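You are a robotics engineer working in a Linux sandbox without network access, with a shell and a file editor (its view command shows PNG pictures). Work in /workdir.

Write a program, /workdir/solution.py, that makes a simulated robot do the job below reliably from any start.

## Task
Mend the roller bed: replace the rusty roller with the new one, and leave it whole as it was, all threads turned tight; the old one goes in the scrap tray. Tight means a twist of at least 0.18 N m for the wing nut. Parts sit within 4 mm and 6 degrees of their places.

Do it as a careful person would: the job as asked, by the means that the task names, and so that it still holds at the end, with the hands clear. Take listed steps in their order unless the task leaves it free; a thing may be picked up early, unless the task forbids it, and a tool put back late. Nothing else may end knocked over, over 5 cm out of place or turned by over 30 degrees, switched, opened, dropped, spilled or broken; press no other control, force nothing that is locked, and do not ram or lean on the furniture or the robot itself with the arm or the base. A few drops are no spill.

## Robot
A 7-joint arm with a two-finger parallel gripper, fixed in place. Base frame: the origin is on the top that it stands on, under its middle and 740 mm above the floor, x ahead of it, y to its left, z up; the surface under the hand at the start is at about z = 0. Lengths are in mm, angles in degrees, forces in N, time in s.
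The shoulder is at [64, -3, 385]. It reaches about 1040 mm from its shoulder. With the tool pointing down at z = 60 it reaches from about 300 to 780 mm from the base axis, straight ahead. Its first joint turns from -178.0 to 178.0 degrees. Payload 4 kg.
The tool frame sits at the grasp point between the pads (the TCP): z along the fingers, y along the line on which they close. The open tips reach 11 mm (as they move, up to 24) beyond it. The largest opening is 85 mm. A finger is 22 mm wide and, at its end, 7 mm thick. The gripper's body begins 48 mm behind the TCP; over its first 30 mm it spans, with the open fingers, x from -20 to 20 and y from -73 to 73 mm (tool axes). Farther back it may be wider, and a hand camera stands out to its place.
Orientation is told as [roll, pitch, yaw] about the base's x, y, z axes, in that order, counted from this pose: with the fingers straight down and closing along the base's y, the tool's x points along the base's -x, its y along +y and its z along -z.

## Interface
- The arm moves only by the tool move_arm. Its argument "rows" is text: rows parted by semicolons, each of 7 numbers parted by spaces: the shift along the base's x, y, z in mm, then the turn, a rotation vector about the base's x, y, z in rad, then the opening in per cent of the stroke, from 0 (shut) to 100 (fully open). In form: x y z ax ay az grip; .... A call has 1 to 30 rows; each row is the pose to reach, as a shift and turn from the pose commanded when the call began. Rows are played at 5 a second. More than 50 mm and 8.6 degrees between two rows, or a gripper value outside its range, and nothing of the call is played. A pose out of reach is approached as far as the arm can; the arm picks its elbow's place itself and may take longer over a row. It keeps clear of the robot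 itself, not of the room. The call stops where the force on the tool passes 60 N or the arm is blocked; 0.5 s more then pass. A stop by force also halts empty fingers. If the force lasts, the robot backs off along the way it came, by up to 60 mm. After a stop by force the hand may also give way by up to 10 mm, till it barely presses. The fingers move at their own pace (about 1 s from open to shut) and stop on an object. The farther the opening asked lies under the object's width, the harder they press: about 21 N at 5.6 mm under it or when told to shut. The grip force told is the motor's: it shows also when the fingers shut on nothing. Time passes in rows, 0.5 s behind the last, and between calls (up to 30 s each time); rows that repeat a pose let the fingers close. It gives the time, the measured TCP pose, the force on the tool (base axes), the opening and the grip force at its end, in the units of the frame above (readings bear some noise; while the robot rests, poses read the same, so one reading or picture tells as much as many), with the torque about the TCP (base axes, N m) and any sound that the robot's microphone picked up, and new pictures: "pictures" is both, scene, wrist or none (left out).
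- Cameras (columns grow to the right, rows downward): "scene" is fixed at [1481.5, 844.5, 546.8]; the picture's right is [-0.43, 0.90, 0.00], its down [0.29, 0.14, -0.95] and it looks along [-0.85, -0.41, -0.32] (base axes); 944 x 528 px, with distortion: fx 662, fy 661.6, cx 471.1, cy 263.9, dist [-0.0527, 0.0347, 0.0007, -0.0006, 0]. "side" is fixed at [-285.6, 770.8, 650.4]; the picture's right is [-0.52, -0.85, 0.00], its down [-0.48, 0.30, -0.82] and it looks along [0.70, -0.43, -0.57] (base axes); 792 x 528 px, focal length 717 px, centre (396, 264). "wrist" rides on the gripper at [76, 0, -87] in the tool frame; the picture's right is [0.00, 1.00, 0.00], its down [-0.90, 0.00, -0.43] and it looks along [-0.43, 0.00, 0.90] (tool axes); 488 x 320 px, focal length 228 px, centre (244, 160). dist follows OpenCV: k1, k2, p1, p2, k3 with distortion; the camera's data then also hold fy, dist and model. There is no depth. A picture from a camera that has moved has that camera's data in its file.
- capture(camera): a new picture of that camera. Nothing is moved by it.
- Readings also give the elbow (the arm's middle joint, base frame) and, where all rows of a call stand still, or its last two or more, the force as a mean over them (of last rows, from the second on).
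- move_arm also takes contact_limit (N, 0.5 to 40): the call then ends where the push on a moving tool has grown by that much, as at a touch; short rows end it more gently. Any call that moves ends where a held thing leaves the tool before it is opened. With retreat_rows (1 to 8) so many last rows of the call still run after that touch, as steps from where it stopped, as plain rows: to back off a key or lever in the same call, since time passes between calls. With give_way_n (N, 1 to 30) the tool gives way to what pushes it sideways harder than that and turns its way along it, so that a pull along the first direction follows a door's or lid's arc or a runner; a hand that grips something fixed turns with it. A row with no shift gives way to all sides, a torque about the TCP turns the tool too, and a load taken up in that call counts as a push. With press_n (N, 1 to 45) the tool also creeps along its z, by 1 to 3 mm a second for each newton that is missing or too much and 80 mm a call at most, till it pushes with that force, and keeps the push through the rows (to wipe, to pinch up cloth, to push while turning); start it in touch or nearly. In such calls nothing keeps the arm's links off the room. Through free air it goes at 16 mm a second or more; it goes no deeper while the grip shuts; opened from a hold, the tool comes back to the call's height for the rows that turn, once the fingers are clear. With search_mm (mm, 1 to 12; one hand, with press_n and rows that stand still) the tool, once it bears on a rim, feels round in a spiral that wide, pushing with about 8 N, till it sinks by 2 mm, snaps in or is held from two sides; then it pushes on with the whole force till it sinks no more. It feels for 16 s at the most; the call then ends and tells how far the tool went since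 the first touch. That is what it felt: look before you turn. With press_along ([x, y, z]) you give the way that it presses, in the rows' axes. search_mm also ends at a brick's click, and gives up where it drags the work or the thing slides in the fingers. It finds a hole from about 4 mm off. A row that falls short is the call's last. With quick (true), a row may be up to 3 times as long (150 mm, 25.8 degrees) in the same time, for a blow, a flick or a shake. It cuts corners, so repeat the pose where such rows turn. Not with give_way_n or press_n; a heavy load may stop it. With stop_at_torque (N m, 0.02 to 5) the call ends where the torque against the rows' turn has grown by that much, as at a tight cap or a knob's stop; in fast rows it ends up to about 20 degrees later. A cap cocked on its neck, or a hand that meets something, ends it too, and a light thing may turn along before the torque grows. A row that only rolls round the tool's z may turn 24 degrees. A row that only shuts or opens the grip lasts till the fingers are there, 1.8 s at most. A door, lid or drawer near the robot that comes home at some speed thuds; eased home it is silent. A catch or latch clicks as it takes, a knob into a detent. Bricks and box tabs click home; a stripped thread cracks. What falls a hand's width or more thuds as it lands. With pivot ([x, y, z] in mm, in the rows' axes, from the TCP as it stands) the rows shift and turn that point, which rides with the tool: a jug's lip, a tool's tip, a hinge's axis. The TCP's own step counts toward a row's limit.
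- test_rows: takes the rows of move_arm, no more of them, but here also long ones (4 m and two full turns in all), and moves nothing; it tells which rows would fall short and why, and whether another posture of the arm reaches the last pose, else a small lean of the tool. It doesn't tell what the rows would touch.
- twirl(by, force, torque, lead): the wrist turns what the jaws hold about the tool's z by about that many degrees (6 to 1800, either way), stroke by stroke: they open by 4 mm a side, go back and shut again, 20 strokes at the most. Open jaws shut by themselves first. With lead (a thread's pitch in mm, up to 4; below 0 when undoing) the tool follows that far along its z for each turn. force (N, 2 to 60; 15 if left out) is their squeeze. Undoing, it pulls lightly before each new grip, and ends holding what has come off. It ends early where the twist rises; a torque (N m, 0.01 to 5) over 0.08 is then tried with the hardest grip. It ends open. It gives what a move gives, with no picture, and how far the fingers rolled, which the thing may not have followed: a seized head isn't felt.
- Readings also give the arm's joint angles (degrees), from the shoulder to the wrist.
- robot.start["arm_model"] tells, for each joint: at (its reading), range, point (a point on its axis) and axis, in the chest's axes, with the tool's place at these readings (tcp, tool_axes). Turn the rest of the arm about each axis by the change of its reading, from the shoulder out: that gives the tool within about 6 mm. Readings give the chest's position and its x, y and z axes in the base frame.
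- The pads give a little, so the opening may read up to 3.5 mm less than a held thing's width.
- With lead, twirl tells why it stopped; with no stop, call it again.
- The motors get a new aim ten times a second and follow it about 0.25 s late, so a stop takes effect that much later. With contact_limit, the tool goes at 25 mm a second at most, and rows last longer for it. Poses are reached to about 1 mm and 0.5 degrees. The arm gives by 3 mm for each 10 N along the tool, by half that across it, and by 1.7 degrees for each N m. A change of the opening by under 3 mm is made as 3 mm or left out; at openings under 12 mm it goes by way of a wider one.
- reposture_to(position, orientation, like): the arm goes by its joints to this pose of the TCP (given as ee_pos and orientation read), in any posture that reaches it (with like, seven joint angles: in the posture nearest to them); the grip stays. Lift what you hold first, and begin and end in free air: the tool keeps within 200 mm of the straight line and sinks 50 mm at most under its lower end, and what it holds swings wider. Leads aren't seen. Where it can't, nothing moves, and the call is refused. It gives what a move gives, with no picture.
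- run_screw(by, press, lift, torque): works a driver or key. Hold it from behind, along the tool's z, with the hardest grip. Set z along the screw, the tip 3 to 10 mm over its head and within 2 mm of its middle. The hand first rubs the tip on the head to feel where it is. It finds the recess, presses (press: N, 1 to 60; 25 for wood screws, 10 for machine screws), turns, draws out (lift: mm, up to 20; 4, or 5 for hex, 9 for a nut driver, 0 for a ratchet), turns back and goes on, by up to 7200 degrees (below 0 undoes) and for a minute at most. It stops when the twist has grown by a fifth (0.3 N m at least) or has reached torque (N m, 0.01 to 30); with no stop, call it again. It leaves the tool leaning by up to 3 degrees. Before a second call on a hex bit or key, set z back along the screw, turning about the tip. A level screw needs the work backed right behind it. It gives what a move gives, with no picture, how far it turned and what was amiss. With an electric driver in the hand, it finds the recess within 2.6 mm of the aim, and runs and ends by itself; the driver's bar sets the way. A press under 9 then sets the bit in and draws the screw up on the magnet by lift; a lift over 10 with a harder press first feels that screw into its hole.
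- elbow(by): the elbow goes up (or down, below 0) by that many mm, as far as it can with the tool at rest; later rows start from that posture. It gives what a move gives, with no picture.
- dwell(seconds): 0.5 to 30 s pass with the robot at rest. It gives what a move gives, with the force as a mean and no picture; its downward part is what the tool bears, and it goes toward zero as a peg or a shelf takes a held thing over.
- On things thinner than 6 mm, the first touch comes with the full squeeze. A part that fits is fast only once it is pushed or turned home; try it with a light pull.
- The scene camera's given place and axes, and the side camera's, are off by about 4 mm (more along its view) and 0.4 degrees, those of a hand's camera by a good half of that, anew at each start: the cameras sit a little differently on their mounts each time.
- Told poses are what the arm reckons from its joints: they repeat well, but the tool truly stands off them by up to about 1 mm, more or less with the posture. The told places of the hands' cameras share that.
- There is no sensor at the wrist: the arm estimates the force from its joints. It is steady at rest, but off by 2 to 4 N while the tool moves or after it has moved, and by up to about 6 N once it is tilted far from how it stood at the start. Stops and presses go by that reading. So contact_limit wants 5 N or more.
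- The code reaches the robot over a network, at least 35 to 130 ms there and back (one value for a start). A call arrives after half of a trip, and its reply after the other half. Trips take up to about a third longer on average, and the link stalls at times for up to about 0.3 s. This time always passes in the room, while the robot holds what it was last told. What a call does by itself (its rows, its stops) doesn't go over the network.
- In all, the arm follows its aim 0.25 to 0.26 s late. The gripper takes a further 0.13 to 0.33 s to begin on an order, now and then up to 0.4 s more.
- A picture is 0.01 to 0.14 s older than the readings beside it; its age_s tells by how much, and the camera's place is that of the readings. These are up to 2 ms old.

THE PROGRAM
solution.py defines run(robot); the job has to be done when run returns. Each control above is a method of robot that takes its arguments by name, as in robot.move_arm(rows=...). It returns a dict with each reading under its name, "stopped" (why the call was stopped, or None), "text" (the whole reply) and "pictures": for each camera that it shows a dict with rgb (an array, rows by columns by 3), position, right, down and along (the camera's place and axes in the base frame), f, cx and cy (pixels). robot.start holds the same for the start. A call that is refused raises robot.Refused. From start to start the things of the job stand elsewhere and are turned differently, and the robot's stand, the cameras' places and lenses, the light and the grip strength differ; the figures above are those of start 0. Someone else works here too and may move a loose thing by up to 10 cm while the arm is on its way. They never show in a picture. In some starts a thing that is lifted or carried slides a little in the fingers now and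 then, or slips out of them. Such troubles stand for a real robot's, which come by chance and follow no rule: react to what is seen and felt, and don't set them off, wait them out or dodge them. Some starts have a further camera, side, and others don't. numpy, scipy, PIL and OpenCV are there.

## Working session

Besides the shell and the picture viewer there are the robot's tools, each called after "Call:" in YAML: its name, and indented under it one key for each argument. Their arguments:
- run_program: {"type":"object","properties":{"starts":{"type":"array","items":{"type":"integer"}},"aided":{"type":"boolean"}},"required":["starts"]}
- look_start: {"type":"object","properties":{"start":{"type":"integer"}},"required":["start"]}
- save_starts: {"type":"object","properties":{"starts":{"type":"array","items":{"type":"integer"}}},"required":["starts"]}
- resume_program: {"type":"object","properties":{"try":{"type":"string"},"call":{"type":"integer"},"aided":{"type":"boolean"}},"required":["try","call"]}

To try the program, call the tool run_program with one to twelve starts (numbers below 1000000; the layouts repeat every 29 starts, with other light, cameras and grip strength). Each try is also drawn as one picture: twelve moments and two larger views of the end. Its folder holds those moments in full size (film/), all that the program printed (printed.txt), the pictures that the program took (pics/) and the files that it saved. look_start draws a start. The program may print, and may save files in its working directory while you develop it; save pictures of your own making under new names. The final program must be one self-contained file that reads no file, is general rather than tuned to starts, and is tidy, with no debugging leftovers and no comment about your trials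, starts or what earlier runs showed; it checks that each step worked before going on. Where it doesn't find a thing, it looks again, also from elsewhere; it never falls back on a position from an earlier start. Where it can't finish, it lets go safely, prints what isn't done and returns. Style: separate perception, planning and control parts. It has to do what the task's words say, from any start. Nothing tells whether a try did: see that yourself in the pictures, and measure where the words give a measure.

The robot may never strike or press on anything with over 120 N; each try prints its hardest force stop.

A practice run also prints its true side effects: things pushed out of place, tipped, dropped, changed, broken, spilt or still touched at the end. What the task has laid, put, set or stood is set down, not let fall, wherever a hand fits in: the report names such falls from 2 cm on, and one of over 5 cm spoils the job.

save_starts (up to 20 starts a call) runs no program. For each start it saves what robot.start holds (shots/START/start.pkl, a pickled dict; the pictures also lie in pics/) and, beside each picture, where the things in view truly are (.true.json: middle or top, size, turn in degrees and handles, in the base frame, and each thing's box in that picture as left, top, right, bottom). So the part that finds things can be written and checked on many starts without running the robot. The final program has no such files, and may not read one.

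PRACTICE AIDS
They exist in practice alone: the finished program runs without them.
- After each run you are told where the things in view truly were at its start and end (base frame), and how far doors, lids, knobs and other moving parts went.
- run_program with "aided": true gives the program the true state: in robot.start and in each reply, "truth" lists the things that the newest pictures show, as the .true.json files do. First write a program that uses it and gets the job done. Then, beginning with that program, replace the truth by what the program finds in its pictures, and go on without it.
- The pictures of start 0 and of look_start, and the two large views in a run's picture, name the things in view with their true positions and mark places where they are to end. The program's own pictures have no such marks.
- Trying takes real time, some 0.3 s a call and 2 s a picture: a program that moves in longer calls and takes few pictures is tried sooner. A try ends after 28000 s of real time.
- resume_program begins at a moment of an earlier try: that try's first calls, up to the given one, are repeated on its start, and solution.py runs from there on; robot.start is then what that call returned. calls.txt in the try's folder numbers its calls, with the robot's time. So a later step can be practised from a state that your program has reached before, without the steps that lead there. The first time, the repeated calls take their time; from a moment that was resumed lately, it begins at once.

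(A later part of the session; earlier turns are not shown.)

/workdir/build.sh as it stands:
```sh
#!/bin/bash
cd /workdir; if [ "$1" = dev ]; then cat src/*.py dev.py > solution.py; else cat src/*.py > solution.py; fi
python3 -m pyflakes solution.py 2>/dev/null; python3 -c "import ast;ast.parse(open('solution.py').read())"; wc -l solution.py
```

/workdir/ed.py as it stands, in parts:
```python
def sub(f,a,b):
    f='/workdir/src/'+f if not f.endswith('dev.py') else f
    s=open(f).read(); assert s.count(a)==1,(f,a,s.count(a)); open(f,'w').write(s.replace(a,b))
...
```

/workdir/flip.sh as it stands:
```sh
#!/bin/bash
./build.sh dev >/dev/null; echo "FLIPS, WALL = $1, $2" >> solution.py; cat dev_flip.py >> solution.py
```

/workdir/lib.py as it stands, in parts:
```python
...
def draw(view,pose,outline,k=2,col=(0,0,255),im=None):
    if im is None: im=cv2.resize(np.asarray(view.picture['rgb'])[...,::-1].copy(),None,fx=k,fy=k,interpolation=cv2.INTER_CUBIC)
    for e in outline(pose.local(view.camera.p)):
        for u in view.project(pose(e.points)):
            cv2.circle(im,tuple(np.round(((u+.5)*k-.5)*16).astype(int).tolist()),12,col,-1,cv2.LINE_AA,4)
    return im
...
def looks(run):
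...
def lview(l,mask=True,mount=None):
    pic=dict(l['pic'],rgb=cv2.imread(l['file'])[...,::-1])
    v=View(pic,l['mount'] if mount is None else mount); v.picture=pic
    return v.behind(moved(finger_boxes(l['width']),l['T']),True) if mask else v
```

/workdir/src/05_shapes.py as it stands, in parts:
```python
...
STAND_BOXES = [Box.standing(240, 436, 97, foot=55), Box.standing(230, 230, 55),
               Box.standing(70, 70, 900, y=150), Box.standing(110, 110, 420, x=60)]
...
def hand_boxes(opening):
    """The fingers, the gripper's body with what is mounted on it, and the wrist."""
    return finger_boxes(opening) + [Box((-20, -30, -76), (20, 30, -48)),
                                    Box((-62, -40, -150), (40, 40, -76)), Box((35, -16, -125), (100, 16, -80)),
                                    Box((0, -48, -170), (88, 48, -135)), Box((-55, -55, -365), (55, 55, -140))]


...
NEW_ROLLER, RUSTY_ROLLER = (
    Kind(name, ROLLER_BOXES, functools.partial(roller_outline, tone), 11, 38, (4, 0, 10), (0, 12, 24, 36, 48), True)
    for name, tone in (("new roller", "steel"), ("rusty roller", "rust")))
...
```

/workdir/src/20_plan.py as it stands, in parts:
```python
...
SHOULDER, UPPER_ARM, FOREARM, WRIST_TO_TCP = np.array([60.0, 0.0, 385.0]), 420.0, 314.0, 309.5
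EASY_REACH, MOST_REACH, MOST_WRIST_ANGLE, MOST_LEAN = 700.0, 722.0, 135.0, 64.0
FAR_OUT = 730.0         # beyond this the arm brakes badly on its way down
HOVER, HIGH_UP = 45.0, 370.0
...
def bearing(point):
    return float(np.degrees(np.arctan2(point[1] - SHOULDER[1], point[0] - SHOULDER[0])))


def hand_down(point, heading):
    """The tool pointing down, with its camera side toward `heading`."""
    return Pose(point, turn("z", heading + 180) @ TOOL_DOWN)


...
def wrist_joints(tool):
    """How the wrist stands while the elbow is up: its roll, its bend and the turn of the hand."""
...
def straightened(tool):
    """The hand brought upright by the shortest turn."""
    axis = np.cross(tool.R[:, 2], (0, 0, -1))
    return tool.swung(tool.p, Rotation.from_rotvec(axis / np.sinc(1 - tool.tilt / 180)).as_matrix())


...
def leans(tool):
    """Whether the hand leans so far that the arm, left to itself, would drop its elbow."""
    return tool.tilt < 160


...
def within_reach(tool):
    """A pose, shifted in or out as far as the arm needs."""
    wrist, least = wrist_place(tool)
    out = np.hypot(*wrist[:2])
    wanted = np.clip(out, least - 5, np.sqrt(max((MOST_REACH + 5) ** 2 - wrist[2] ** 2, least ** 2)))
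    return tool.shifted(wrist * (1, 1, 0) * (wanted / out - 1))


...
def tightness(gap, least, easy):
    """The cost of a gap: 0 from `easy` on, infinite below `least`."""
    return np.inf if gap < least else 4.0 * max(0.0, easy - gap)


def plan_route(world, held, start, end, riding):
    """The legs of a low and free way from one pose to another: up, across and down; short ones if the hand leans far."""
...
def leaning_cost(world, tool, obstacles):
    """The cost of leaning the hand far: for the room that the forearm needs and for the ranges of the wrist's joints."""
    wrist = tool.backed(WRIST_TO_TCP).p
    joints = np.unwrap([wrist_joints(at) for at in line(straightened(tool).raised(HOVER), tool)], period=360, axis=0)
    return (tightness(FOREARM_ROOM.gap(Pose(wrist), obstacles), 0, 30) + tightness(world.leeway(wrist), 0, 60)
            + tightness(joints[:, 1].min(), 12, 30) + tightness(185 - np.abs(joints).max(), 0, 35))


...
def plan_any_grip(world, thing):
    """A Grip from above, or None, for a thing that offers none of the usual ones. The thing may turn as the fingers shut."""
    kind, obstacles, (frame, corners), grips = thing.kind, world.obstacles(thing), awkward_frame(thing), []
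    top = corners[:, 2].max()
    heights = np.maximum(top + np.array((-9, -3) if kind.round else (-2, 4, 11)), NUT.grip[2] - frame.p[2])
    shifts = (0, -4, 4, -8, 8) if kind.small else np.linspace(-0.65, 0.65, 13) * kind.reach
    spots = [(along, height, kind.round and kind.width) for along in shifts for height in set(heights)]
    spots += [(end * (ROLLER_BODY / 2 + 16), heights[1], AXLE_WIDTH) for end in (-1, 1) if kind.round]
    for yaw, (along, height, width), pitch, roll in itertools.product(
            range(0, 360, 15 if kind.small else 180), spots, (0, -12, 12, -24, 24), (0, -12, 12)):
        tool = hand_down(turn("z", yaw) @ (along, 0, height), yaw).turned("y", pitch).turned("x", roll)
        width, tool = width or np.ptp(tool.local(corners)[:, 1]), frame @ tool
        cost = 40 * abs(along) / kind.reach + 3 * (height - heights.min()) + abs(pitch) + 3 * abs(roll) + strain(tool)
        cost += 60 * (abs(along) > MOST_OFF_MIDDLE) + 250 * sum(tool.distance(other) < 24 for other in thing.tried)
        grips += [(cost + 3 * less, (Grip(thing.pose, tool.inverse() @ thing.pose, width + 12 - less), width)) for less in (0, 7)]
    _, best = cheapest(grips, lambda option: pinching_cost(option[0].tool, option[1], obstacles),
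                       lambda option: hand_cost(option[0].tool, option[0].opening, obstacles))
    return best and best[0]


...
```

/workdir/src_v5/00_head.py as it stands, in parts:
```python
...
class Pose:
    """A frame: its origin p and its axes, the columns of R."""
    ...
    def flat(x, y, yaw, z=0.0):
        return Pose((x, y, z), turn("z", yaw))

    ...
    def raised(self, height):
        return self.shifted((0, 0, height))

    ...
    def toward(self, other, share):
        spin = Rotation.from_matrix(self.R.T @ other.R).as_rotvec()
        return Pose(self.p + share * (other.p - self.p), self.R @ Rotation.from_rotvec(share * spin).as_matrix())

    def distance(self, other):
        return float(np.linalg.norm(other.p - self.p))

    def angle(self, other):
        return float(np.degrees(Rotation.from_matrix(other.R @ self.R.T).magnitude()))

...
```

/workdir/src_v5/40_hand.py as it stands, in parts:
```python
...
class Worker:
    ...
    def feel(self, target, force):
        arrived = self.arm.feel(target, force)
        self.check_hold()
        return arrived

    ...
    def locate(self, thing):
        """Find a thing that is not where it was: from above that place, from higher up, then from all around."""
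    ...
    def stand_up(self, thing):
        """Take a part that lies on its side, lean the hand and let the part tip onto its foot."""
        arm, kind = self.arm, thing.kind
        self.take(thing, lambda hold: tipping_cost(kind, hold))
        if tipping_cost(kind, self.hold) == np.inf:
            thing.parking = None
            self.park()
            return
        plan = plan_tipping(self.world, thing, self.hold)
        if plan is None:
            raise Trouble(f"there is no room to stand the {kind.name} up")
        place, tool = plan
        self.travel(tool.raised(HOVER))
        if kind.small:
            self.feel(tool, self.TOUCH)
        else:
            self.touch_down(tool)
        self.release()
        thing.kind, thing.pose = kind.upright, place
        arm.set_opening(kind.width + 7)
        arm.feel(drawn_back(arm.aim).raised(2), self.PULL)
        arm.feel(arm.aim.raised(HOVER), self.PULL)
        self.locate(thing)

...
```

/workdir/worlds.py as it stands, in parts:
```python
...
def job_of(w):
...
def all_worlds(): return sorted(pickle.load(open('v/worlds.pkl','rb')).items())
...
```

```bash
cd /workdir && cat src/30_control.py; sed -n '/^#318 /,/^#332 /p' runs/051_start139/all.txt | cut -c1-260; echo; sed -n '/^#335 /,/^#362 /p' runs/051_start141/all.txt | cut -c1-260;  sed -n '/^#446 /,/^#454 /p' runs/051_start137/all.txt | cut -c1-260
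```

```text
# ======================================================================================
# Control
# ======================================================================================

def tool_pose(reading):
    R = Rotation.from_euler("xyz", reading["orientation"], degrees=True).as_matrix()
    return Pose(reading["ee_pos"], R @ TOOL_DOWN)


class Arm:
    """Moves the tool to poses in the base frame. `pose` is where it is, `aim` where it was told to be."""

    STROKE, MOST_ROWS = 85.0, 30
    STILL = (np.zeros(3), np.zeros(3))

    def __init__(self, robot):
        self.robot, self.mount = robot, np.zeros(6)
        self.note(robot.start)
        self.aim, self.samples = self.pose, 1
        self.opening = min(self.width, self.STROKE)

    def note(self, reading):
        self.reading, self.pose, self.joints = reading, tool_pose(reading), reading["joint angles"]
        self.width, self.lift, self.twist = reading["gripper_width"], reading["force"][2], reading["wrist_torque"][2]

    def call(self, control, **arguments):
        try:
            self.note(control(**arguments))
        except self.robot.Refused as refusal:
            raise Blocked(f"the robot refused a move ({refusal})") from refusal

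    def play(self, steps, **options):
        """One call; steps are (shift, rotation vector) from the aim. True if the last one was reached."""
        grip = float(np.clip(100 * self.opening / self.STROKE, 0, 100))
        rows = ";".join(" ".join(f"{v:.4f}" for v in (*shift, *spin, grip)) for shift, spin in steps)
        self.call(self.robot.move_arm, rows=rows, **options)
        shift, spin = steps[-1]
        goal = Pose(self.aim.p + shift, Rotation.from_rotvec(spin).as_matrix() @ self.aim.R)
        stopped = self.reading["stopped"] or ""
        arrived = not stopped and goal.near(self.pose, 10, 5)
        if "row's line" in stopped and np.any(shift):
            goal = self.aim.toward(goal, np.dot(self.pose.p - self.aim.p, shift) / np.dot(shift, shift))
            known = goal.near(self.pose, 3, 3)
        else:
            known = arrived and "out of reach" not in self.reading["text"]
        self.aim, self.samples = (goal, self.samples) if known else (self.pose, 1)
        return arrived

    def settle(self):
        """After a move through free air: let the measured pose correct what is known of the aim."""
        self.samples = min(self.samples + 1, 6)
        self.aim = self.aim.toward(self.pose, 1 / self.samples)

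    def follow(self, poses, **options):
        """Pass through closely spaced poses. True if the last one was reached."""
        poses = list(poses)
        while poses:
            steps = []
            while poses and len(steps) < self.MOST_ROWS and (not steps or self.aim.angle(poses[0]) < 170):
                pose = poses.pop(0)
                steps.append((pose.p - self.aim.p, Rotation.from_matrix(pose.R @ self.aim.R.T).as_rotvec()))
            if not self.play(steps, **options):
                return False
        return True

    def move(self, target):
        return self.follow(line(self.aim, target))

    def rise_to(self, height):
        """Go up if the tool is lower than this. True if it is about that high then."""
        if self.aim.p[2] < height - 5:
            self.move(within_reach(self.aim.at_height(height)))
        return self.aim.p[2] > height - 20

    def feel(self, target, force):
        """Move straight and slowly, stopping at a push of this force. True if the target was reached."""
        return self.follow(line(self.aim, target), contact_limit=force)

    def roll(self, degrees, rise=0.0, step=20.0, **options):
        """Turn the upright tool about its axis, anticlockwise from above. True if it got all the way."""
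        count = int(np.ceil(abs(degrees) / step))
        return self.play([(np.array([0, 0, rise * t]), np.array([0, 0, np.radians(degrees * t)]))
                          for t in np.arange(1, count + 1) / count], **options)

    def seek_hole(self, force, spread):
        """Press down and feel round in a spiral till what is held sinks in."""
        self.play([self.STILL] * 2, press_n=force, search_mm=spread)
        self.aim, self.samples = self.pose, 0

    def raise_elbow(self, within):
        """Bring the elbow within some degrees of the upright plane through the shoulder and the wrist."""
        for _ in range(4):
            if abs(self.joints[2]) > within:
                self.call(self.robot.elbow, by=100)

    def unwind(self):
        """Turn the upright hand to the middle of its range and bring the elbow up."""
        if abs(self.joints[6]) > 100:
            self.roll(-self.joints[6])
        self.raise_elbow(35)

    @property
    def wrist_flipped(self):
        return self.joints[5] < 0

    def reposture(self, tool):
        """Go by the joints to an upright pose of the tool, in the usual posture. The hand may swing out on the way."""
        orientation = Rotation.from_matrix(tool.R @ TOOL_DOWN.T).as_euler("xyz", degrees=True)
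        like = [bearing(tool.p), 20, 0, 100, 0, 60, wrist_angle(tool)]
        self.call(self.robot.reposture_to, position=tool.p.tolist(), orientation=orientation.tolist(), like=like)
        self.aim, self.samples = self.pose, 1

    def set_opening(self, opening):
        """Drive the fingers to an opening and wait till they rest; returns their width."""
        self.opening = opening
        for _ in range(3):
            before = self.width
            self.play([self.STILL])
            if abs(self.width - opening) < 3.5 or abs(self.width - before) < 0.3 or (opening == 0 and self.gripping):
                break
        return self.width

    @property
    def gripping(self):
        return self.reading["grip_force"] > 12

    def look(self):
        """What the hand camera sees past the fingers."""
        self.play([self.STILL], pictures="wrist")
        return View(self.reading["pictures"]["wrist"], self.mount).behind(moved(finger_boxes(self.width), self.pose), wholly=True)

    def fixed_views(self):
        """New pictures of the cameras in the room."""
        return [View(self.robot.capture(camera=name)["pictures"][name]) for name in self.robot.start["pictures"] if name != "wrist"]
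#318 t574.3 [ 410.3 -332.5  172.9][-144.1    0.   -10.7] aim [ 440.5 -375.8  173.3][-153.    -0.   -29.1] F [-0.8, -0.4, -3.3] T [0.13, -0.09, -0.1] w 32.0 [-59.  57.  -1.  71. -23.  81.  57.] 
#319 t575.7 [ 378.8 -291.2  173.8][-134.8   -0.1    7.9] aim [ 410.3 -332.4  173.2][-144.     0.   -10.6] F [-0.5, -1.4, -3.9] T [0.19, 0.12, -0.42] w 32.0 [-58.  62.  -4.  67. -16.  93.  67.] 
#320 t577.1 [ 345.5 -249.7  173.5][-125.9    0.1   26.5] aim [ 378.4 -290.6  173.4][-134.9    0.     8. ] F [-1.6, -0.8, -4.0] T [0.3, -0.15, -0.51] w 32.0 [-53.  66.  -7.  66.  -7. 101.  76.] 
#321 t578.5 [ 310.5 -210.3  173.3][-117.1    0.2   45.3] aim [ 345.1 -249.8  173.3][-125.9    0.    26.5] F [-0.4, -0.2, -3.1] T [-0.03, -0.14, -0.24] w 32.0 [-46.  68.  -9.  70.   2. 106.  83.] 
#322 t579.4 [ 310.7 -211.2  153.2][-117.     0.1   45.1] aim [ 310.2 -210.6  173.3][-116.9    0.1   45.1] F [-0.3, -0.3, -3.2] T [-0.18, 0.04, -0.1] w 32.0 [-47.  70.  -9.  68.   3. 104.  83.] 
#323 t582.3 [ 309.5 -210.3  108.4][-116.8    0.1   45.1] aim [ 310.2 -210.8  153.3][-116.9    0.    45.1] F [-0.5, -0.7, -3.3] T [0.14, 0.19, -0.18] w 32.0 [-46.  75.  -7.  66.   2. 102.  84.] stopped in row 2: the force on the tool changed by as much a
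#324 t583.5 [ 309.7 -210.5  108.1][-116.8    0.1   45.1] aim [ 310.1 -210.7  108.4][-116.9    0.    45.1] F [-0.3, -0.8, -2.5] T [0.03, 0.29, -0.26] w 40.1 [-46.  75.  -7.  66.   2. 102.  84.] 
#325 t585.2 [ 328.9 -229.5  110.6][-116.8    0.1   45.1] aim [ 310.1 -210.7  108.4][-116.9    0.    45.1] F [-1.1, -0.4, -0.9] T [-0.08, 0.05, -0.3] w 39.4 [-46.  78.  -7.  58.   2. 107.  84.] 
#326 t587.7 [ 328.7 -229.6  155.1][-116.9    0.    45.1] aim [ 329.1 -229.6  110.4][-116.9    0.    45.1] F [-0.6, 0.3, -2.0] T [0.04, 0.33, -0.29] w 39.4 [-46.  73.  -7.  61.   2. 110.  84.] 
#327 t589.3 [ 328.7 -229.6  155. ][-116.8    0.1   45.1] aim [ 329.1 -229.6  155.4][-116.9    0.    45.1] F [-0.7, 0.3, -2.0] T [0.04, 0.34, -0.29] w 85.3 [-46.  73.  -7.  61.   2. 110.  84.] 
#328 t590.7 [ 329.  -229.7  255.1][-117.     0.    45.1] aim [ 329.1 -229.6  155.4][-116.9    0.    45.1] F [0.3, -1.3, -2.4] T [0.22, 0.25, -0.35] w 85.3 [-46.  63.  -8.  63.   1. 117.  83.] 
#329 t591.6 [ 328.7 -229.5  258.5][-116.9    0.1   45.1] aim [ 329.1 -229.6  255.1][-116.9    0.    45.1] F [0.1, -1.0, -2.1] T [0.19, 0.35, -0.33] w 85.3 [-44.  62.  -4.  63.  -1. 118.  86.] 
#330 t592.4 [ 328.8 -229.5  261.4][-117.3   -0.2   45.1] aim [ 328.7 -229.5  258.5][-116.9    0.1   45.1] F [-0.4, -0.4, -1.6] T [0.02, 0.3, -0.12] w 85.3 [-44.  62.  -4.  63.  -1. 118.  86.] 
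#331 t593.3 [ 329.  -229.5  264.3][-117.6    0.2   45.1] aim [ 328.8 -229.5  261.4][-117.3   -0.2   45.1] F [-1.2, -0.6, -1.2] T [0.18, 0.13, -0.35] w 85.3 [-44.  62.  -4.  63.  -1. 118.  85.] 
#332 t594.1 [ 328.8 -229.4  267.4][-118.    -0.1   45.1] aim [ 329.  -229.5  264.3][-117.6    0.2   45.1] F [-1.3, -0.9, -0.9] T [0.09, 0.09, -0.57] w 85.3 [-44.  61.  -4.  64.  -1. 117.  86.] 

#335 t576.9 [144.2 395.5 152.1][-163.3   -0.1   62.9] aim [ 64.6 409.3 152.6][180.    0.   52.9] F [0.6, 1.4, -2.5] T [-0.14, 0.0, 0.06] w 32.0 [ 55.  37. -14. 116. -19.  28.  13.] 
#336 t578.2 [230.1 375.2 152. ][-146.4    0.    72.5] aim [144.5 395.2 152.4][-163.2   -0.1   62.8] F [1.5, -0.4, -2.6] T [0.16, 0.05, -0.03] w 32.0 [ 29.  49. -24. 102. -17.  48.  38.] 
#337 t579.6 [315.7 353.  151.7][-129.7   -0.2   82.4] aim [229.4 375.1 152.4][-146.4   -0.1   72.6] F [4.2, 0.9, -2.8] T [0.01, 0.3, 0.24] w 32.0 [ 21.  66. -25.  74. -12.  80.  49.] 
#338 t580.7 [378.4 330.9 152.1][-117.    -0.2   89.8] aim [315.6 352.8 152.3][-129.6   -0.2   82.4] F [2.3, 0.5, -1.9] T [-0.08, -0.05, 0.3] w 32.0 [ 22.  82. -25.  42. -10. 111.  53.] 
#339 t583.7 [378.  330.9 107.7][-116.7    0.    89.8] aim [378.4 331.1 152.4][-117.    -0.2   89.8] F [2.1, 0.4, 0.3] T [0.03, 0.04, 0.21] w 32.0 [ 22.  87. -24.  38.  -9. 110.  54.] stopped in row 2: the force on the tool changed by as much a
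#340 t584.8 [377.6 330.8 107.1][-116.7    0.    89.8] aim [378.4 331.1 107.7][-117.    -0.2   89.8] F [2.4, 0.2, -1.2] T [0.01, 0.11, 0.23] w 40.0 [ 22.  87. -24.  38.  -9. 110.  54.] 
#341 t586.7 [405.2 331.2 109.4][-117.    -0.1   89.7] aim [378.4 331.1 107.7][-117.    -0.2   89.8] F [1.2, -1.0, 1.5] T [0.16, -0.12, -0.06] w 39.6 [ 22.  92. -35.  26.   0. 118.  51.] 
#342 t589.0 [404.5 330.8 155.2][-117.1   -0.1   89.7] aim [405.1 331.  109.7][-117.    -0.2   89.8] F [4.6, 0.3, -0.1] T [0.04, 0.21, 0.01] w 39.6 [ 20.  88. -38.  31.   1. 118.  47.] 
#343 t590.6 [404.5 330.9 155.2][-117.1   -0.1   89.7] aim [405.1 331.  154.7][-117.    -0.2   89.8] F [4.8, 0.4, -0.2] T [0.04, 0.23, 0.03] w 85.3 [ 20.  88. -38.  31.   1. 118.  47.] 
#344 t591.4 [406.2 330.6 163.6][-117.4   -0.5   89.2] aim [405.1 331.  154.7][-117.    -0.2   89.8] F [3.1, 0.5, 0.4] T [-0.08, 0.13, 0.21] w 85.3 [ 18.  88. -45.  32.   6. 117.  45.] 
#345 t592.5 [408.8 331.5 192.2][-118.2   -0.7   88.6] aim [406.2 330.6 163.6][-117.4   -0.5   89.2] F [5.2, -0.5, -0.1] T [0.0, 0.32, 0.01] w 85.3 [ 19.  82. -34.  34.  -4. 117.  47.] 
#346 t593.3 [411.  330.8 212.1][-118.5   -0.9   87.6] aim [408.8 331.5 192.2][-118.2   -0.7   88.6] F [3.0, -0.4, -1.4] T [0.13, 0.36, 0.04] w 85.3 [ 18.  80. -36.  36.  -4. 117.  45.] 
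#347 t594.1 [412.7 330.6 226.7][-118.8   -1.4   87.6] aim [411.  330.8 212.1][-118.5   -0.9   87.6] F [1.7, 0.0, -0.8] T [0.14, 0.12, 0.06] w 85.3 [ 18.  80. -39.  36.  -2. 118.  44.] 
#348 t594.9 [413.1 331.  238.4][-119.2   -1.5   86.9] aim [412.7 330.6 226.7][-118.8   -1.4   87.6] F [3.3, -0.6, 0.1] T [0.04, 0.22, -0.02] w 85.3 [ 17.  78. -39.  37.  -3. 117.  43.] 
#349 t595.7 [415.3 331.1 251.4][-119.9   -1.7   86.4] aim [413.1 331.  238.4][-119.2   -1.5   86.9] F [4.4, 0.4, -0.1] T [-0.03, 0.38, 0.2] w 85.3 [ 17.  77. -39.  37.  -4. 117.  42.] 
#350 t596.5 [416.  331.2 261.7][-120.2   -2.1   85.9] aim [415.3 331.1 251.4][-119.9   -1.7   86.4] F [4.2, 0.8, -0.9] T [-0.04, 0.33, 0.11] w 85.3 [ 16.  76. -42.  38.  -2. 117.  41.] 
#351 t597.2 [417.6 330.4 273.2][-120.5   -2.5   85.4] aim [416.  331.2 261.7][-120.2   -2.1   85.9] F [2.8, -0.4, -3.0] T [0.07, 0.5, 0.13] w 85.3 [ 15.  75. -43.  38.  -2. 117.  40.] 
#352 t598.1 [417.6 330.3 272.9][-120.4   -2.5   85.4] aim [417.6 330.4 273.2][-120.5   -2.5   85.4] F [2.9, -0.5, -3.1] T [0.06, 0.51, 0.12] w 85.3 [ 15.  75. -43.  38.  -2. 117.  40.] 
#353 t598.9 [417.6 330.3 273. ][-120.4   -2.5   85.4] aim [417.6 330.4 273.2][-120.5   -2.5   85.4] F [2.8, -0.5, -3.0] T [0.08, 0.48, 0.1] w 85.3 [ 15.  75. -43.  38.  -2. 117.  40.] 
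#354 t599.8 [417.6 330.3 273. ][-120.4   -2.5   85.4] aim [417.6 330.4 273.2][-120.5   -2.5   85.4] F [2.7, -0.3, -2.9] T [0.06, 0.47, 0.14] w 85.3 [ 15.  75. -43.  38.  -2. 117.  40.] 
#355 t600.6 [417.6 330.3 273. ][-120.4   -2.5   85.4] aim [417.6 330.4 273.2][-120.5   -2.5   85.4] F [2.8, -0.4, -3.1] T [0.07, 0.5, 0.12] w 85.3 [ 15.  75. -43.  38.  -2. 117.  40.] 
#356 t602.0 [462.3 357.9 282.3][-129.1   -5.3   67.1] aim [417.6 330.4 273.2][-120.5   -2.5   85.4] F [3.8, -0.2, -0.8] T [0.18, 0.41, 0.24] w 85.3 [  8.  67. -42.  48.  -7.  98.  33.] 
#357 t603.5 [462.4 358.1 282.5][-129.1   -5.4   67.1] aim [462.3 357.8 282.6][-129.1   -5.4   67.1] F [4.5, -0.4, -0.7] T [0.25, 0.34, 0.25] w 85.3 [ 15.  63. -20.  48. -24. 101.  42.] 
#358 t605.0 [510.3 382.2 282.3][-137.7   -8.7   48.6] aim [462.3 357.8 282.6][-129.1   -5.4   67.1] F [3.0, -1.4, 1.5] T [0.17, 0.14, 0.14] w 85.3 [ 13.  54. -17.  61. -28.  80.  36.] 
#359 t606.4 [558.7 404.7 281.7][-146.6  -12.3   31. ] aim [510.  382.3 282.6][-137.8   -8.8   48.7] F [3.2, 1.5, 0.3] T [-0.06, 0.3, 0.28] w 85.3 [ 18.  47. -10.  70. -31.  60.  25.] 
#360 t608.0 [609.5 425.6 282.8][-155.6  -15.8   13.4] aim [558.7 405.  282.5][-146.7  -12.3   31. ] F [1.4, 1.7, 0.0] T [-0.15, 0.04, -0.15] w 85.3 [ 30.  44.   1.  71. -28.  47.   4.] 
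#361 t609.3 [660.7 444.2 281.9][-165.1  -18.7   -2.9] aim [608.9 425.7 282.7][-155.8  -15.7   13.7] F [4.1, 3.8, -2.1] T [-0.32, 0.59, -0.15] w 85.3 [ 44.  50.  18.  58. -19.  51. -26.] 
#362 t610.1 [660.3 444.5 282.3][-165.   -18.8   -2.8] aim [660.2 444.2 282.6][-165.1  -18.9   -2.9] F [4.3, 3.4, -2.3] T [-0.27, 0.58, -0.1] w 85.3 [ 44.  50.  18.  58. -19.  50. -26.] 
#446 t798.6 [351.4 199.5 208.4][179.9   0.3  83.6] aim [351.3 199.5 208.3][180.    0.   83.6] F [-0.1, 0.4, 2.9] T [-0.03, -0.14, -0.12] w 85.3 [ 26.  24. -12. 120.   8.  37.  41.] 
#447 t803.8 [351.3 199.5 208.4][179.9   0.3  83.6] aim [351.3 199.5 208.3][180.    0.   83.6] F [0.0, 0.2, 3.0] T [-0.01, -0.14, -0.12] w 15.3 [ 26.  24. -12. 120.   8.  37.  41.] 
#448 t805.5 [406.4 274.8 208. ][179.7  -0.5  53.6] aim [351.3 199.5 208.3][180.    0.   83.6] F [2.1, -0.7, 0.5] T [0.1, 0.17, 0.01] w 15.3 [ 38.  32.  -1. 104.   1.  44.  14.] 
#449 t807.1 [407.5 275.1  80.8][-179.9   -0.5   53.7] aim [406.7 274.7 208.3][180.   -0.6  53.6] F [0.7, 2.6, 2.8] T [-0.16, -0.16, 0.0] w 15.3 [ 37.  47.  -1. 108.   2.  25.  14.] 
#450 t808.0 [407.2 274.6  81.5][-179.9   -0.6   53.7] aim [406.9 274.7  81.2][-180.    -0.6   53.6] F [0.7, 2.7, 2.5] T [-0.24, -0.13, 0.01] w 15.3 [ 37.  46.  -1. 108.   2.  25.  14.] 
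#451 t808.9 [406.8 275.2  71.6][-179.9   -0.6   53.7] aim [406.9 274.7  81.2][-180.    -0.6   53.6] F [0.0, 1.4, 3.6] T [-0.13, -0.08, -0.08] w 15.3 [ 37.  48.  -1. 108.   2.  24.  14.] 
#452 t810.6 [406.6 274.5  58.2][180.   -0.5  53.7] aim [406.9 274.7  71.2][180.   -0.6  53.6] F [0.1, -0.3, 3.1] T [0.02, -0.04, -0.11] w 15.5 [ 37.  50.  -1. 108.   2.  22.  14.] stopped in row 2: the force on the tool changed by as much a
#453 t813.0 [406.7 274.6 102.8][-179.9   -0.6   53.7] aim [406.9 274.8  58.2][180.   -0.6  53.6] F [1.6, 0.9, 0.4] T [0.04, 0.12, -0.13] w 15.3 [ 37.  44.  -2. 108.   2.  28.  14.] 
#454 t815.0 [406.8 274.7 102.8][-179.9   -0.6   53.7] aim [406.6 274.4 103.2][180.   -0.6  53.6] F [1.7, 0.6, 0.3] T [0.08, 0.13, -0.14] w 84.8 [ 37.  44.  -2. 108.   2.  28.  14.] 
```

```bash
cd /workdir && cat > t52.py <<'E'
from lib import *
import re
np.set_printoptions(precision=0,suppress=True,linewidth=200)
for run,ns in (('051_start139',(321,323,325,326,328,329)),('051_start141',(337,338,339,341,342,345,350))):
  for l in open('runs/%s/all.txt'%run):
    n=int(l.split()[0][1:])
    if n in ns:
        g=re.findall(r'\[([^\]]*)\]',l); f=lambda s:np.array(s.split(),float)
        T=Pose(f(g[0]),Rotation.from_euler('xyz',f(g[1]),degrees=True).as_matrix()); print(n,wrist_joints(T),f(g[6]))
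L=looks('051_start137'); 
ims=[]
for n in (450,):
    v=lview(L[n]); im=draw(v,Pose.flat(351.4,199.5,-126.4,19.2),RUSTY_ROLLER.outline,k=2); ims.append(im)
n=[k for k in L if k>453][0]; v=lview(L[n]); ims.append(draw(v,Pose.flat(351.4,199.5,-126.4,19.2),RUSTY_ROLLER.outline,k=2))
cv2.imwrite('v/a.png',np.hstack(ims))
E
python3 t52.py
```

```text
321 [ -2. 106.  88.] [-46.  68.  -9.  70.   2. 106.  83.]
323 [ -2. 102.  88.] [-46.  75.  -7.  66.   2. 102.  84.]
325 [ -2. 107.  88.] [-46.  78.  -7.  58.   2. 107.  84.]
326 [ -2. 110.  88.] [-46.  73.  -7.  61.   2. 110.  84.]
328 [ -2. 118.  88.] [-46.  63.  -8.  63.   1. 117.  83.]
329 [ -2. 118.  88.] [-44.  62.  -4.  63.  -1. 118.  86.]
337 [-30.  86.  64.] [ 21.  66. -25.  74. -12.  80.  49.]
338 [-29. 115.  63.] [ 22.  82. -25.  42. -10. 111.  53.]
339 [-28. 114.  64.] [ 22.  87. -24.  38.  -9. 110.  54.]
341 [-29. 121.  60.] [ 22.  92. -35.  26.   0. 118.  51.]
342 [-30. 121.  60.] [ 20.  88. -38.  31.   1. 118.  47.]
345 [-30. 121.  59.] [ 19.  82. -34.  34.  -4. 117.  47.]
350 [-32. 122.  57.] [ 16.  76. -42.  38.  -2. 117.  41.]
```

View /workdir/v/a.png

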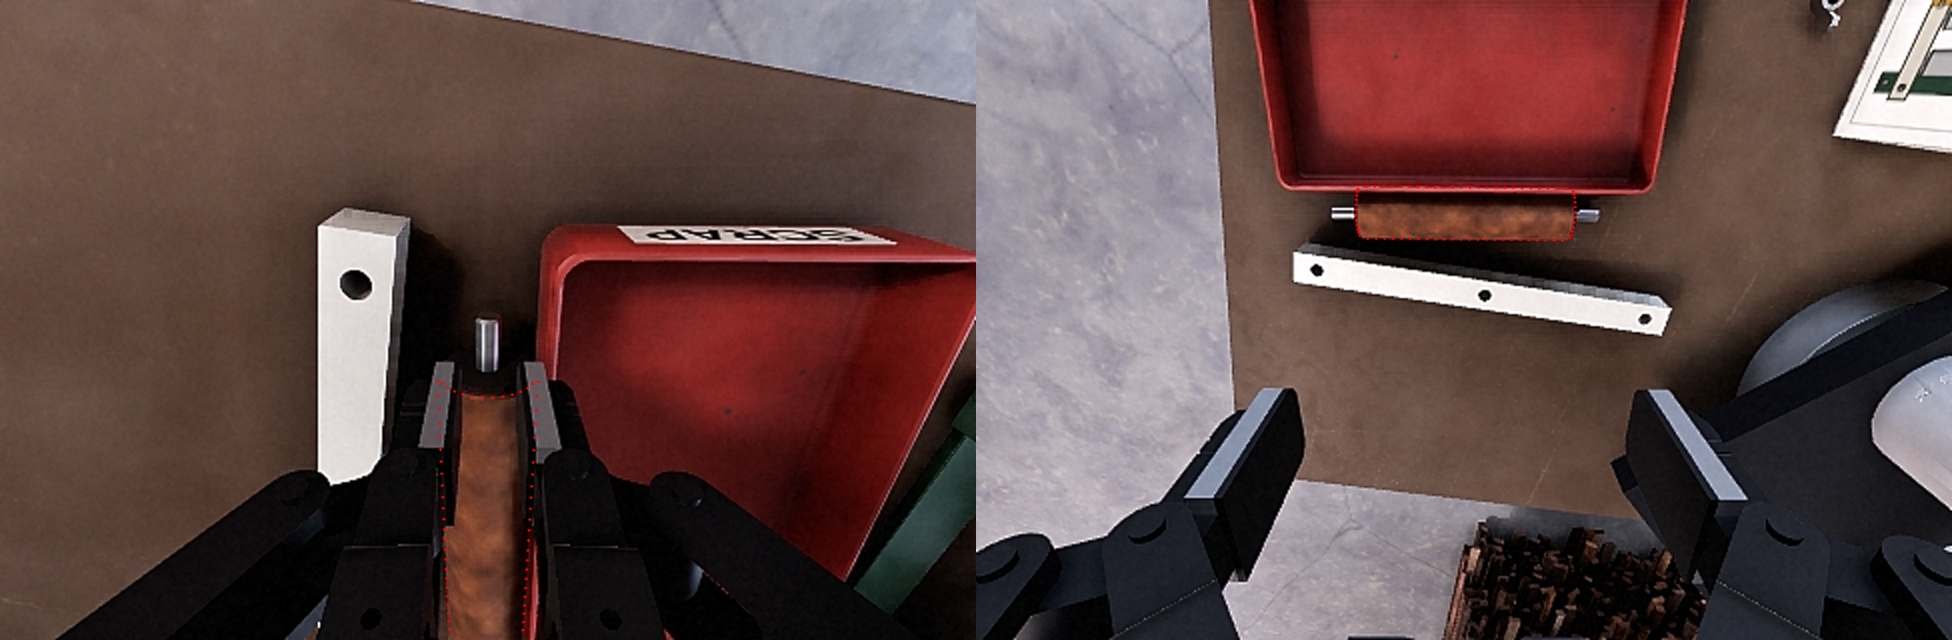

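```bash
cd /workdir && PYTHONPATH=. python3 - <<'E'
from ed import *
sub('20_plan.py','EASY_REACH, MOST_REACH, MOST_WRIST_ANGLE, MOST_LEAN = 700.0, 722.0, 135.0, 64.0','EASY_REACH, MOST_REACH, MOST_WRIST_ANGLE, MOST_WRIST_BEND, MOST_LEAN = 700.0, 722.0, 135.0, 115.0, 64.0')
sub('20_plan.py','''    """A pose, shifted in or out as far as the arm needs."""
    wrist, least''','''    """A pose, brought toward upright and shifted in or out as far as the arm needs."""
    while leans(tool) and wrist_joints(tool)[1] > MOST_WRIST_BEND:
        tool = tool.toward(straightened(tool), 0.02)
    wrist, least''')
sub('20_plan.py','''            + tightness(joints[:, 1].min(), 12, 30) + tightness(185 - np.abs(joints).max(), 0, 35))''','''            + tightness(joints[:, 1].min(), 12, 30) + tightness(MOST_WRIST_BEND - joints[:, 1].max(), 0, 10)
            + tightness(185 - np.abs(joints).max(), 0, 35))''')
sub('20_plan.py','ROLLER_BODY / 2 + 16','ROLLER_BODY / 2 + 21')
sub('40_hand.py','''        arm.feel(arm.aim.raised(HOVER), self.PULL)
        self.locate(thing)''','''        arm.feel(within_reach(arm.aim.raised(HOVER)), self.PULL)
        self.locate(thing)''')
E
cat > t53.py <<'E'
from worlds import *
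job=job_of(dict(all_worlds())[137]); w=job.world
for p,e in (([329.1,-229.6,155.4],[-116.9,0,45.1]),([395,331,154.7],[-117,-0.2,89.8])):
  s=Pose(p,Rotation.from_euler('xyz',e,degrees=True).as_matrix())
  s=within_reach(s)
  for h in (0,90,180):
    end=hand_down((p[0],p[1],280),bearing(p)+h*0.6); w.things=[]; w.fixed=list(STAND_BOXES)
    legs=plan_route(w,None,s,end,hand_boxes(85)); P=[s]+[x for l in legs for x in l]
    print(len(P),max(wrist_joints(x)[1] for x in P),min(wrist_joints(x)[1] for x in P),max(a.angle(b) for a,b in zip(P,P[1:])),max(a.distance(b) for a,b in zip(P,P[1:])))
E
python3 t53.py; sed -n '/^def sweep/,/^def cheapest/p' src/20_plan.py
```

```text
28 114.67317155698785 50.362181275055626 4.832424524020998 24.920000000000016
20 114.40539286207726 50.36218127505562 5.039558924161071 24.920000000000016
19 114.296833780008 50.362181275055626 5.1511796732447515 24.920000000000016
21 114.62583683303431 58.659694854938394 4.972496970786544 25.060000000000002
16 114.96639404469933 58.65969485493838 5.993583986481431 25.060000000000002
24 114.91495463622917 58.659694854938394 4.795691241655006 25.060000000000002
def sweep(start, end, step, bulge):
    """An arc; made with the hand upright if leaning would bend the wrist to its end, or near straight, where it flips."""
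    poses = arc(start, end, step, bulge)
    if leans(start) or leans(end):
        bends = [wrist_joints(pose)[1] for pose in [start] + poses]
        if min(bends) < min(30, bends[0], bends[-1]) - 3 or max(bends) > max(110, bends[0], bends[-1]) + 3:
            first, last = straightened(start), straightened(end)
            poses = line(start, first) + arc(first, last, step, bulge) + line(last, end)
    return [within_reach(pose) for pose in poses]


def cheapest(options, *tests):
```

```bash
cd /workdir; ./flip.sh 1 1
```

```text
(no output)
```

Call:
run_program:
  starts: [137,139,141,142,143]
  aided: true

```text
start 137: the program ran to its end; ended at 1004 s after 587 calls; force stops 0; side effects: none; picture: runs/052_start137/film.png
truly, at the start (base frame, mm): roller middle [655.0, -117.0, 47.0], turned 135.0 degrees; roller middle [610.0, -72.0, 47.0], turned 135.0 degrees; new roller middle [661.0, -235.0, 19.0], turned -39.0 degrees; roller middle [519.0, 19.0, 47.0], turned 135.0 degrees; side guide middle [654.0, 18.0, 68.0], turned 135.0 degrees; side guide middle [520.0, -116.0, 68.0], turned 135.0 degrees; gauge bridge middle [587.0, -49.0, 97.0], turned 135.0 degrees; wing nut middle [654.0, 18.0, 123.0], turned 135.0 degrees; wing nut middle [520.0, -116.0, 123.0], turned 135.0 degrees; rusty roller middle [564.0, -27.0, 47.0], turned 135.0 degrees; bed scrap top [418.0, 149.0, 4.0], turned 143.0 degrees; leaflet middle [324.0, -265.0, 133.0], turned 137.0 degrees
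truly, at the end (base frame, mm): roller middle [655.0, -117.0, 47.0], turned 135.0 degrees; roller middle [610.0, -72.0, 47.0], turned 135.0 degrees; new roller middle [661.0, -235.0, 19.0], turned -39.0 degrees; roller middle [519.0, 19.0, 47.0], turned 135.0 degrees; side guide middle [299.0, 231.0, 14.0], turned 60.0 degrees; side guide middle [588.0, -427.0, 14.0], turned 30.0 degrees; gauge bridge middle [467.0, -202.0, 15.0], turned 46.0 degrees; wing nut middle [635.0, 102.0, 11.0], turned -135.0 degrees; wing nut middle [340.0, -81.0, 11.0], turned 135.0 degrees; rusty roller middle [417.0, 148.0, 23.0], turned 143.0 degrees; bed scrap top [420.0, 147.0, 4.0], turned 143.0 degrees; scrap tray middle [420.0, 147.0, 20.0], turned 143.0 degrees
The roller bed is mended.
FLIP; stand_up bridge #215; locate bridge #239; side; FLIP; stand_up bridge #256; back #260; locate bridge #261; stand_up bridge #272; locate bridge #298; FLIP; stand_up bridge #312; locate bridge #333; side; FLIP; stand_up bridge #353; locate bridge #378; up; stand_up bridge #393; locate bridge #435; stand_up bridge #450; locate bridge #472; WALL; locate rusty roller #555; back #585 calls 588 t 1003.9

start 139: the program ran to its end; ended at 937 s after 552 calls; force stops 0; side effects: none; picture: runs/052_start139/film.png
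truly, at the start (base frame, mm): roller middle [300.0, -201.0, 47.0], turned -45.0 degrees; roller middle [345.0, -246.0, 47.0], turned -45.0 degrees; new roller middle [304.0, -85.0, 19.0], turned 141.0 degrees; roller middle [436.0, -337.0, 47.0], turned -45.0 degrees; side guide middle [301.0, -336.0, 68.0], turned -45.0 degrees; side guide middle [435.0, -202.0, 68.0], turned -45.0 degrees; gauge bridge middle [368.0, -269.0, 97.0], turned -45.0 degrees; wing nut middle [301.0, -336.0, 123.0], turned -45.0 degrees; wing nut middle [435.0, -202.0, 123.0], turned -45.0 degrees; rusty roller middle [390.0, -291.0, 47.0], turned -45.0 degrees; bed scrap top [715.0, -489.0, 4.0], turned -70.0 degrees
truly, at the end (base frame, mm): roller middle [300.0, -201.0, 47.0], turned -45.0 degrees; roller middle [345.0, -246.0, 47.0], turned -45.0 degrees; new roller middle [304.0, -85.0, 19.0], turned 141.0 degrees; roller middle [436.0, -337.0, 47.0], turned -45.0 degrees; side guide middle [521.0, -412.0, 14.0], turned -128.0 degrees; side guide middle [647.0, -366.0, 14.0], turned 45.0 degrees; gauge bridge middle [279.0, 107.0, 15.0], turned 90.0 degrees; wing nut middle [311.0, -421.0, 11.0], turned 13.0 degrees; wing nut middle [575.0, -229.0, 11.0], turned -128.0 degrees; rusty roller middle [328.0, 174.0, 19.0], turned 90.0 degrees; bed scrap top [715.0, -489.0, 4.0], turned -70.0 degrees; leaflet middle [603.0, -63.0, 133.0], turned -47.0 degrees
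Stopped: no wall place. Not done: wall; lay the rusty roller in the scrap tray.
FLIP; stand_up bridge #217; locate bridge #240; side; FLIP; stand_up bridge #255; DROP bridge is no #267 z95; back #267; locate bridge #269; stand_up bridge #279; locate bridge #301; FLIP; stand_up bridge #315; locate bridge #341; side; FLIP; stand_up bridge #356; locate bridge #376; up; stand_up bridge #391; locate bridge #414; stand_up bridge #429; locate bridge #453; back #550 calls 553 t 937.1

start 141: the program ran to its end; ended at 892 s after 543 calls; force stops 0; side effects: none; picture: runs/052_start141/film.png
truly, at the start (base frame, mm): roller middle [596.0, 330.0, 47.0], turned -180.0 degrees; roller middle [532.0, 330.0, 47.0], turned -180.0 degrees; new roller middle [733.0, 310.0, 27.0], turned -180.0 degrees; roller middle [404.0, 330.0, 47.0], turned -180.0 degrees; side guide middle [500.0, 425.0, 68.0], turned -180.0 degrees; side guide middle [500.0, 235.0, 68.0], turned -180.0 degrees; gauge bridge middle [500.0, 330.0, 97.0], turned -180.0 degrees; wing nut middle [500.0, 425.0, 123.0], turned -180.0 degrees; wing nut middle [500.0, 235.0, 123.0], turned -180.0 degrees; rusty roller middle [468.0, 330.0, 47.0], turned -180.0 degrees; bed scrap top [148.0, 305.0, 4.0], turned 149.0 degrees; leaflet middle [404.0, -4.0, 133.0], turned -172.0 degrees
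truly, at the end (base frame, mm): roller middle [596.0, 330.0, 47.0], turned -180.0 degrees; roller middle [532.0, 330.0, 47.0], turned -180.0 degrees; new roller middle [733.0, 310.0, 27.0], turned -180.0 degrees; roller middle [404.0, 330.0, 47.0], turned -180.0 degrees; side guide middle [309.0, 322.0, 14.0], turned -90.0 degrees; side guide middle [380.0, 138.0, 14.0], turned -173.0 degrees; gauge bridge middle [701.0, 67.0, 15.0], turned -2.0 degrees; wing nut middle [573.0, 473.0, 11.0], turned -91.0 degrees; wing nut middle [573.0, 170.0, 11.0], turned -91.0 degrees; rusty roller middle [141.0, 309.0, 23.0], turned 149.0 degrees; bed scrap top [149.0, 304.0, 4.0], turned 149.0 degrees; scrap tray middle [149.0, 304.0, 20.0], turned 149.0 degrees; leaflet middle [404.0, -4.0, 133.0], turned -172.0 degrees
The roller bed is mended.
FLIP; stand_up bridge #206; DROP bridge is no #219 z205; back #219; locate bridge #221; FLIP; stand_up bridge #230; locate bridge #262; side; FLIP; stand_up bridge #277; locate bridge #301; up; stand_up bridge #332; locate bridge #365; stand_up bridge #380; locate bridge #405; WALL; locate rusty roller #490; get_free rusty roller #499; back #510; locate rusty roller #512; back #541 calls 544 t 892.2

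start 142: the program ran to its end; ended at 965 s after 500 calls; force stops 0; side effects: none; picture: runs/052_start142/film.png
truly, at the start (base frame, mm): roller middle [342.0, 229.0, 47.0], turned 45.0 degrees; roller middle [387.0, 274.0, 47.0], turned 45.0 degrees; new roller middle [276.0, 418.0, 19.0], turned 158.0 degrees; roller middle [478.0, 365.0, 47.0], turned 45.0 degrees; side guide middle [477.0, 230.0, 68.0], turned 45.0 degrees; side guide middle [343.0, 364.0, 68.0], turned 45.0 degrees; gauge bridge middle [410.0, 297.0, 97.0], turned 45.0 degrees; wing nut middle [477.0, 230.0, 123.0], turned 45.0 degrees; wing nut middle [343.0, 364.0, 123.0], turned 45.0 degrees; rusty roller middle [433.0, 320.0, 47.0], turned 45.0 degrees; bed scrap top [652.0, 588.0, 4.0], turned 17.0 degrees; leaflet middle [98.0, 507.0, 133.0], turned 50.0 degrees
truly, at the end (base frame, mm): roller middle [342.0, 229.0, 47.0], turned 45.0 degrees; roller middle [387.0, 274.0, 47.0], turned 45.0 degrees; new roller middle [276.0, 418.0, 19.0], turned 158.0 degrees; roller middle [478.0, 365.0, 47.0], turned 45.0 degrees; side guide middle [477.0, 230.0, 68.0], turned 45.0 degrees; side guide middle [343.0, 364.0, 68.0], turned 45.0 degrees; gauge bridge middle [272.0, 20.0, 15.0], turned 148.0 degrees; wing nut middle [563.0, 241.0, 11.0], turned 111.0 degrees; wing nut middle [362.0, 529.0, 11.0], turned 52.0 degrees; rusty roller middle [433.0, 320.0, 47.0], turned 45.0 degrees; bed scrap top [652.0, 588.0, 4.0], turned 17.0 degrees
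Stopped: the bridge is not where it should be. Not done: flip; again; take off a side guide; take off a side guide; wall; lay the rusty roller in the scrap tray.
FLIP; stand_up bridge #223; back #228; locate bridge #229; FLIP; stand_up bridge #246; back #250; locate bridge #251; FLIP; stand_up bridge #268; back #272; locate bridge #273; FLIP; stand_up bridge #286; back #290; locate bridge #291; FLIP; stand_up bridge #308; back #312; locate bridge #313; FLIP; stand_up bridge #327; back #339; locate bridge #340; FLIP; stand_up bridge #354; back #358; locate bridge #359; FLIP; stand_up bridge #372; back #376; locate bridge #377; FLIP; stand_up bridge #394; back #398; locate bridge #399; FLIP; stand_up bridge #416; back #420; locate bridge #421; FLIP; stand_up bridge #431; back #435; locate bridge #436; FLIP; stand_up bridge #449; back #453; locate bridge #454; FLIP; stand_up bridge #471; back #475; locate bridge #476; FLIP; stand_up bridge #493; back #497; back #498 calls 501 t 965.0

start 143: the program ran to its end; ended at 419 s after 232 calls; force stops 0; side effects: none; picture: runs/052_start143/film.png
truly, at the start (base frame, mm): roller middle [307.0, 335.0, 47.0], turned 45.0 degrees; roller middle [352.0, 380.0, 47.0], turned 45.0 degrees; new roller middle [257.0, 274.0, 19.0], turned -132.0 degrees; roller middle [443.0, 471.0, 47.0], turned 45.0 degrees; side guide middle [442.0, 336.0, 68.0], turned 45.0 degrees; side guide middle [308.0, 470.0, 68.0], turned 45.0 degrees; gauge bridge middle [375.0, 403.0, 97.0], turned 45.0 degrees; wing nut middle [442.0, 336.0, 123.0], turned 45.0 degrees; wing nut middle [307.0, 470.0, 123.0], turned 45.0 degrees; rusty roller middle [397.0, 426.0, 47.0], turned 45.0 degrees; bed scrap top [542.0,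 659.0, 4.0], turned 14.0 degrees
truly, at the end (base frame, mm): roller middle [307.0, 335.0, 47.0], turned 45.0 degrees; roller middle [352.0, 380.0, 47.0], turned 45.0 degrees; new roller middle [257.0, 274.0, 19.0], turned -132.0 degrees; roller middle [443.0, 471.0, 47.0], turned 45.0 degrees; side guide middle [442.0, 336.0, 68.0], turned 45.0 degrees; side guide middle [307.0, 470.0, 68.0], turned 45.0 degrees; gauge bridge middle [118.0, 356.0, 15.0], turned -30.0 degrees; wing nut middle [526.0, 347.0, 11.0], turned 109.0 degrees; wing nut middle [214.0, 475.0, 11.0], turned 82.0 degrees; rusty roller middle [397.0, 426.0, 47.0], turned 45.0 degrees; bed scrap top [542.0, 659.0, 4.0], turned 14.0 degrees; leaflet middle [103.0, 565.0, 133.0], turned 54.0 degrees
Stopped: there is no room to stand the bridge up. Not done: flip; again; take off a side guide; take off a side guide; wall; lay the rusty roller in the scrap tray.
FLIP; stand_up bridge #210; back #230 calls 233 t 418.4
```

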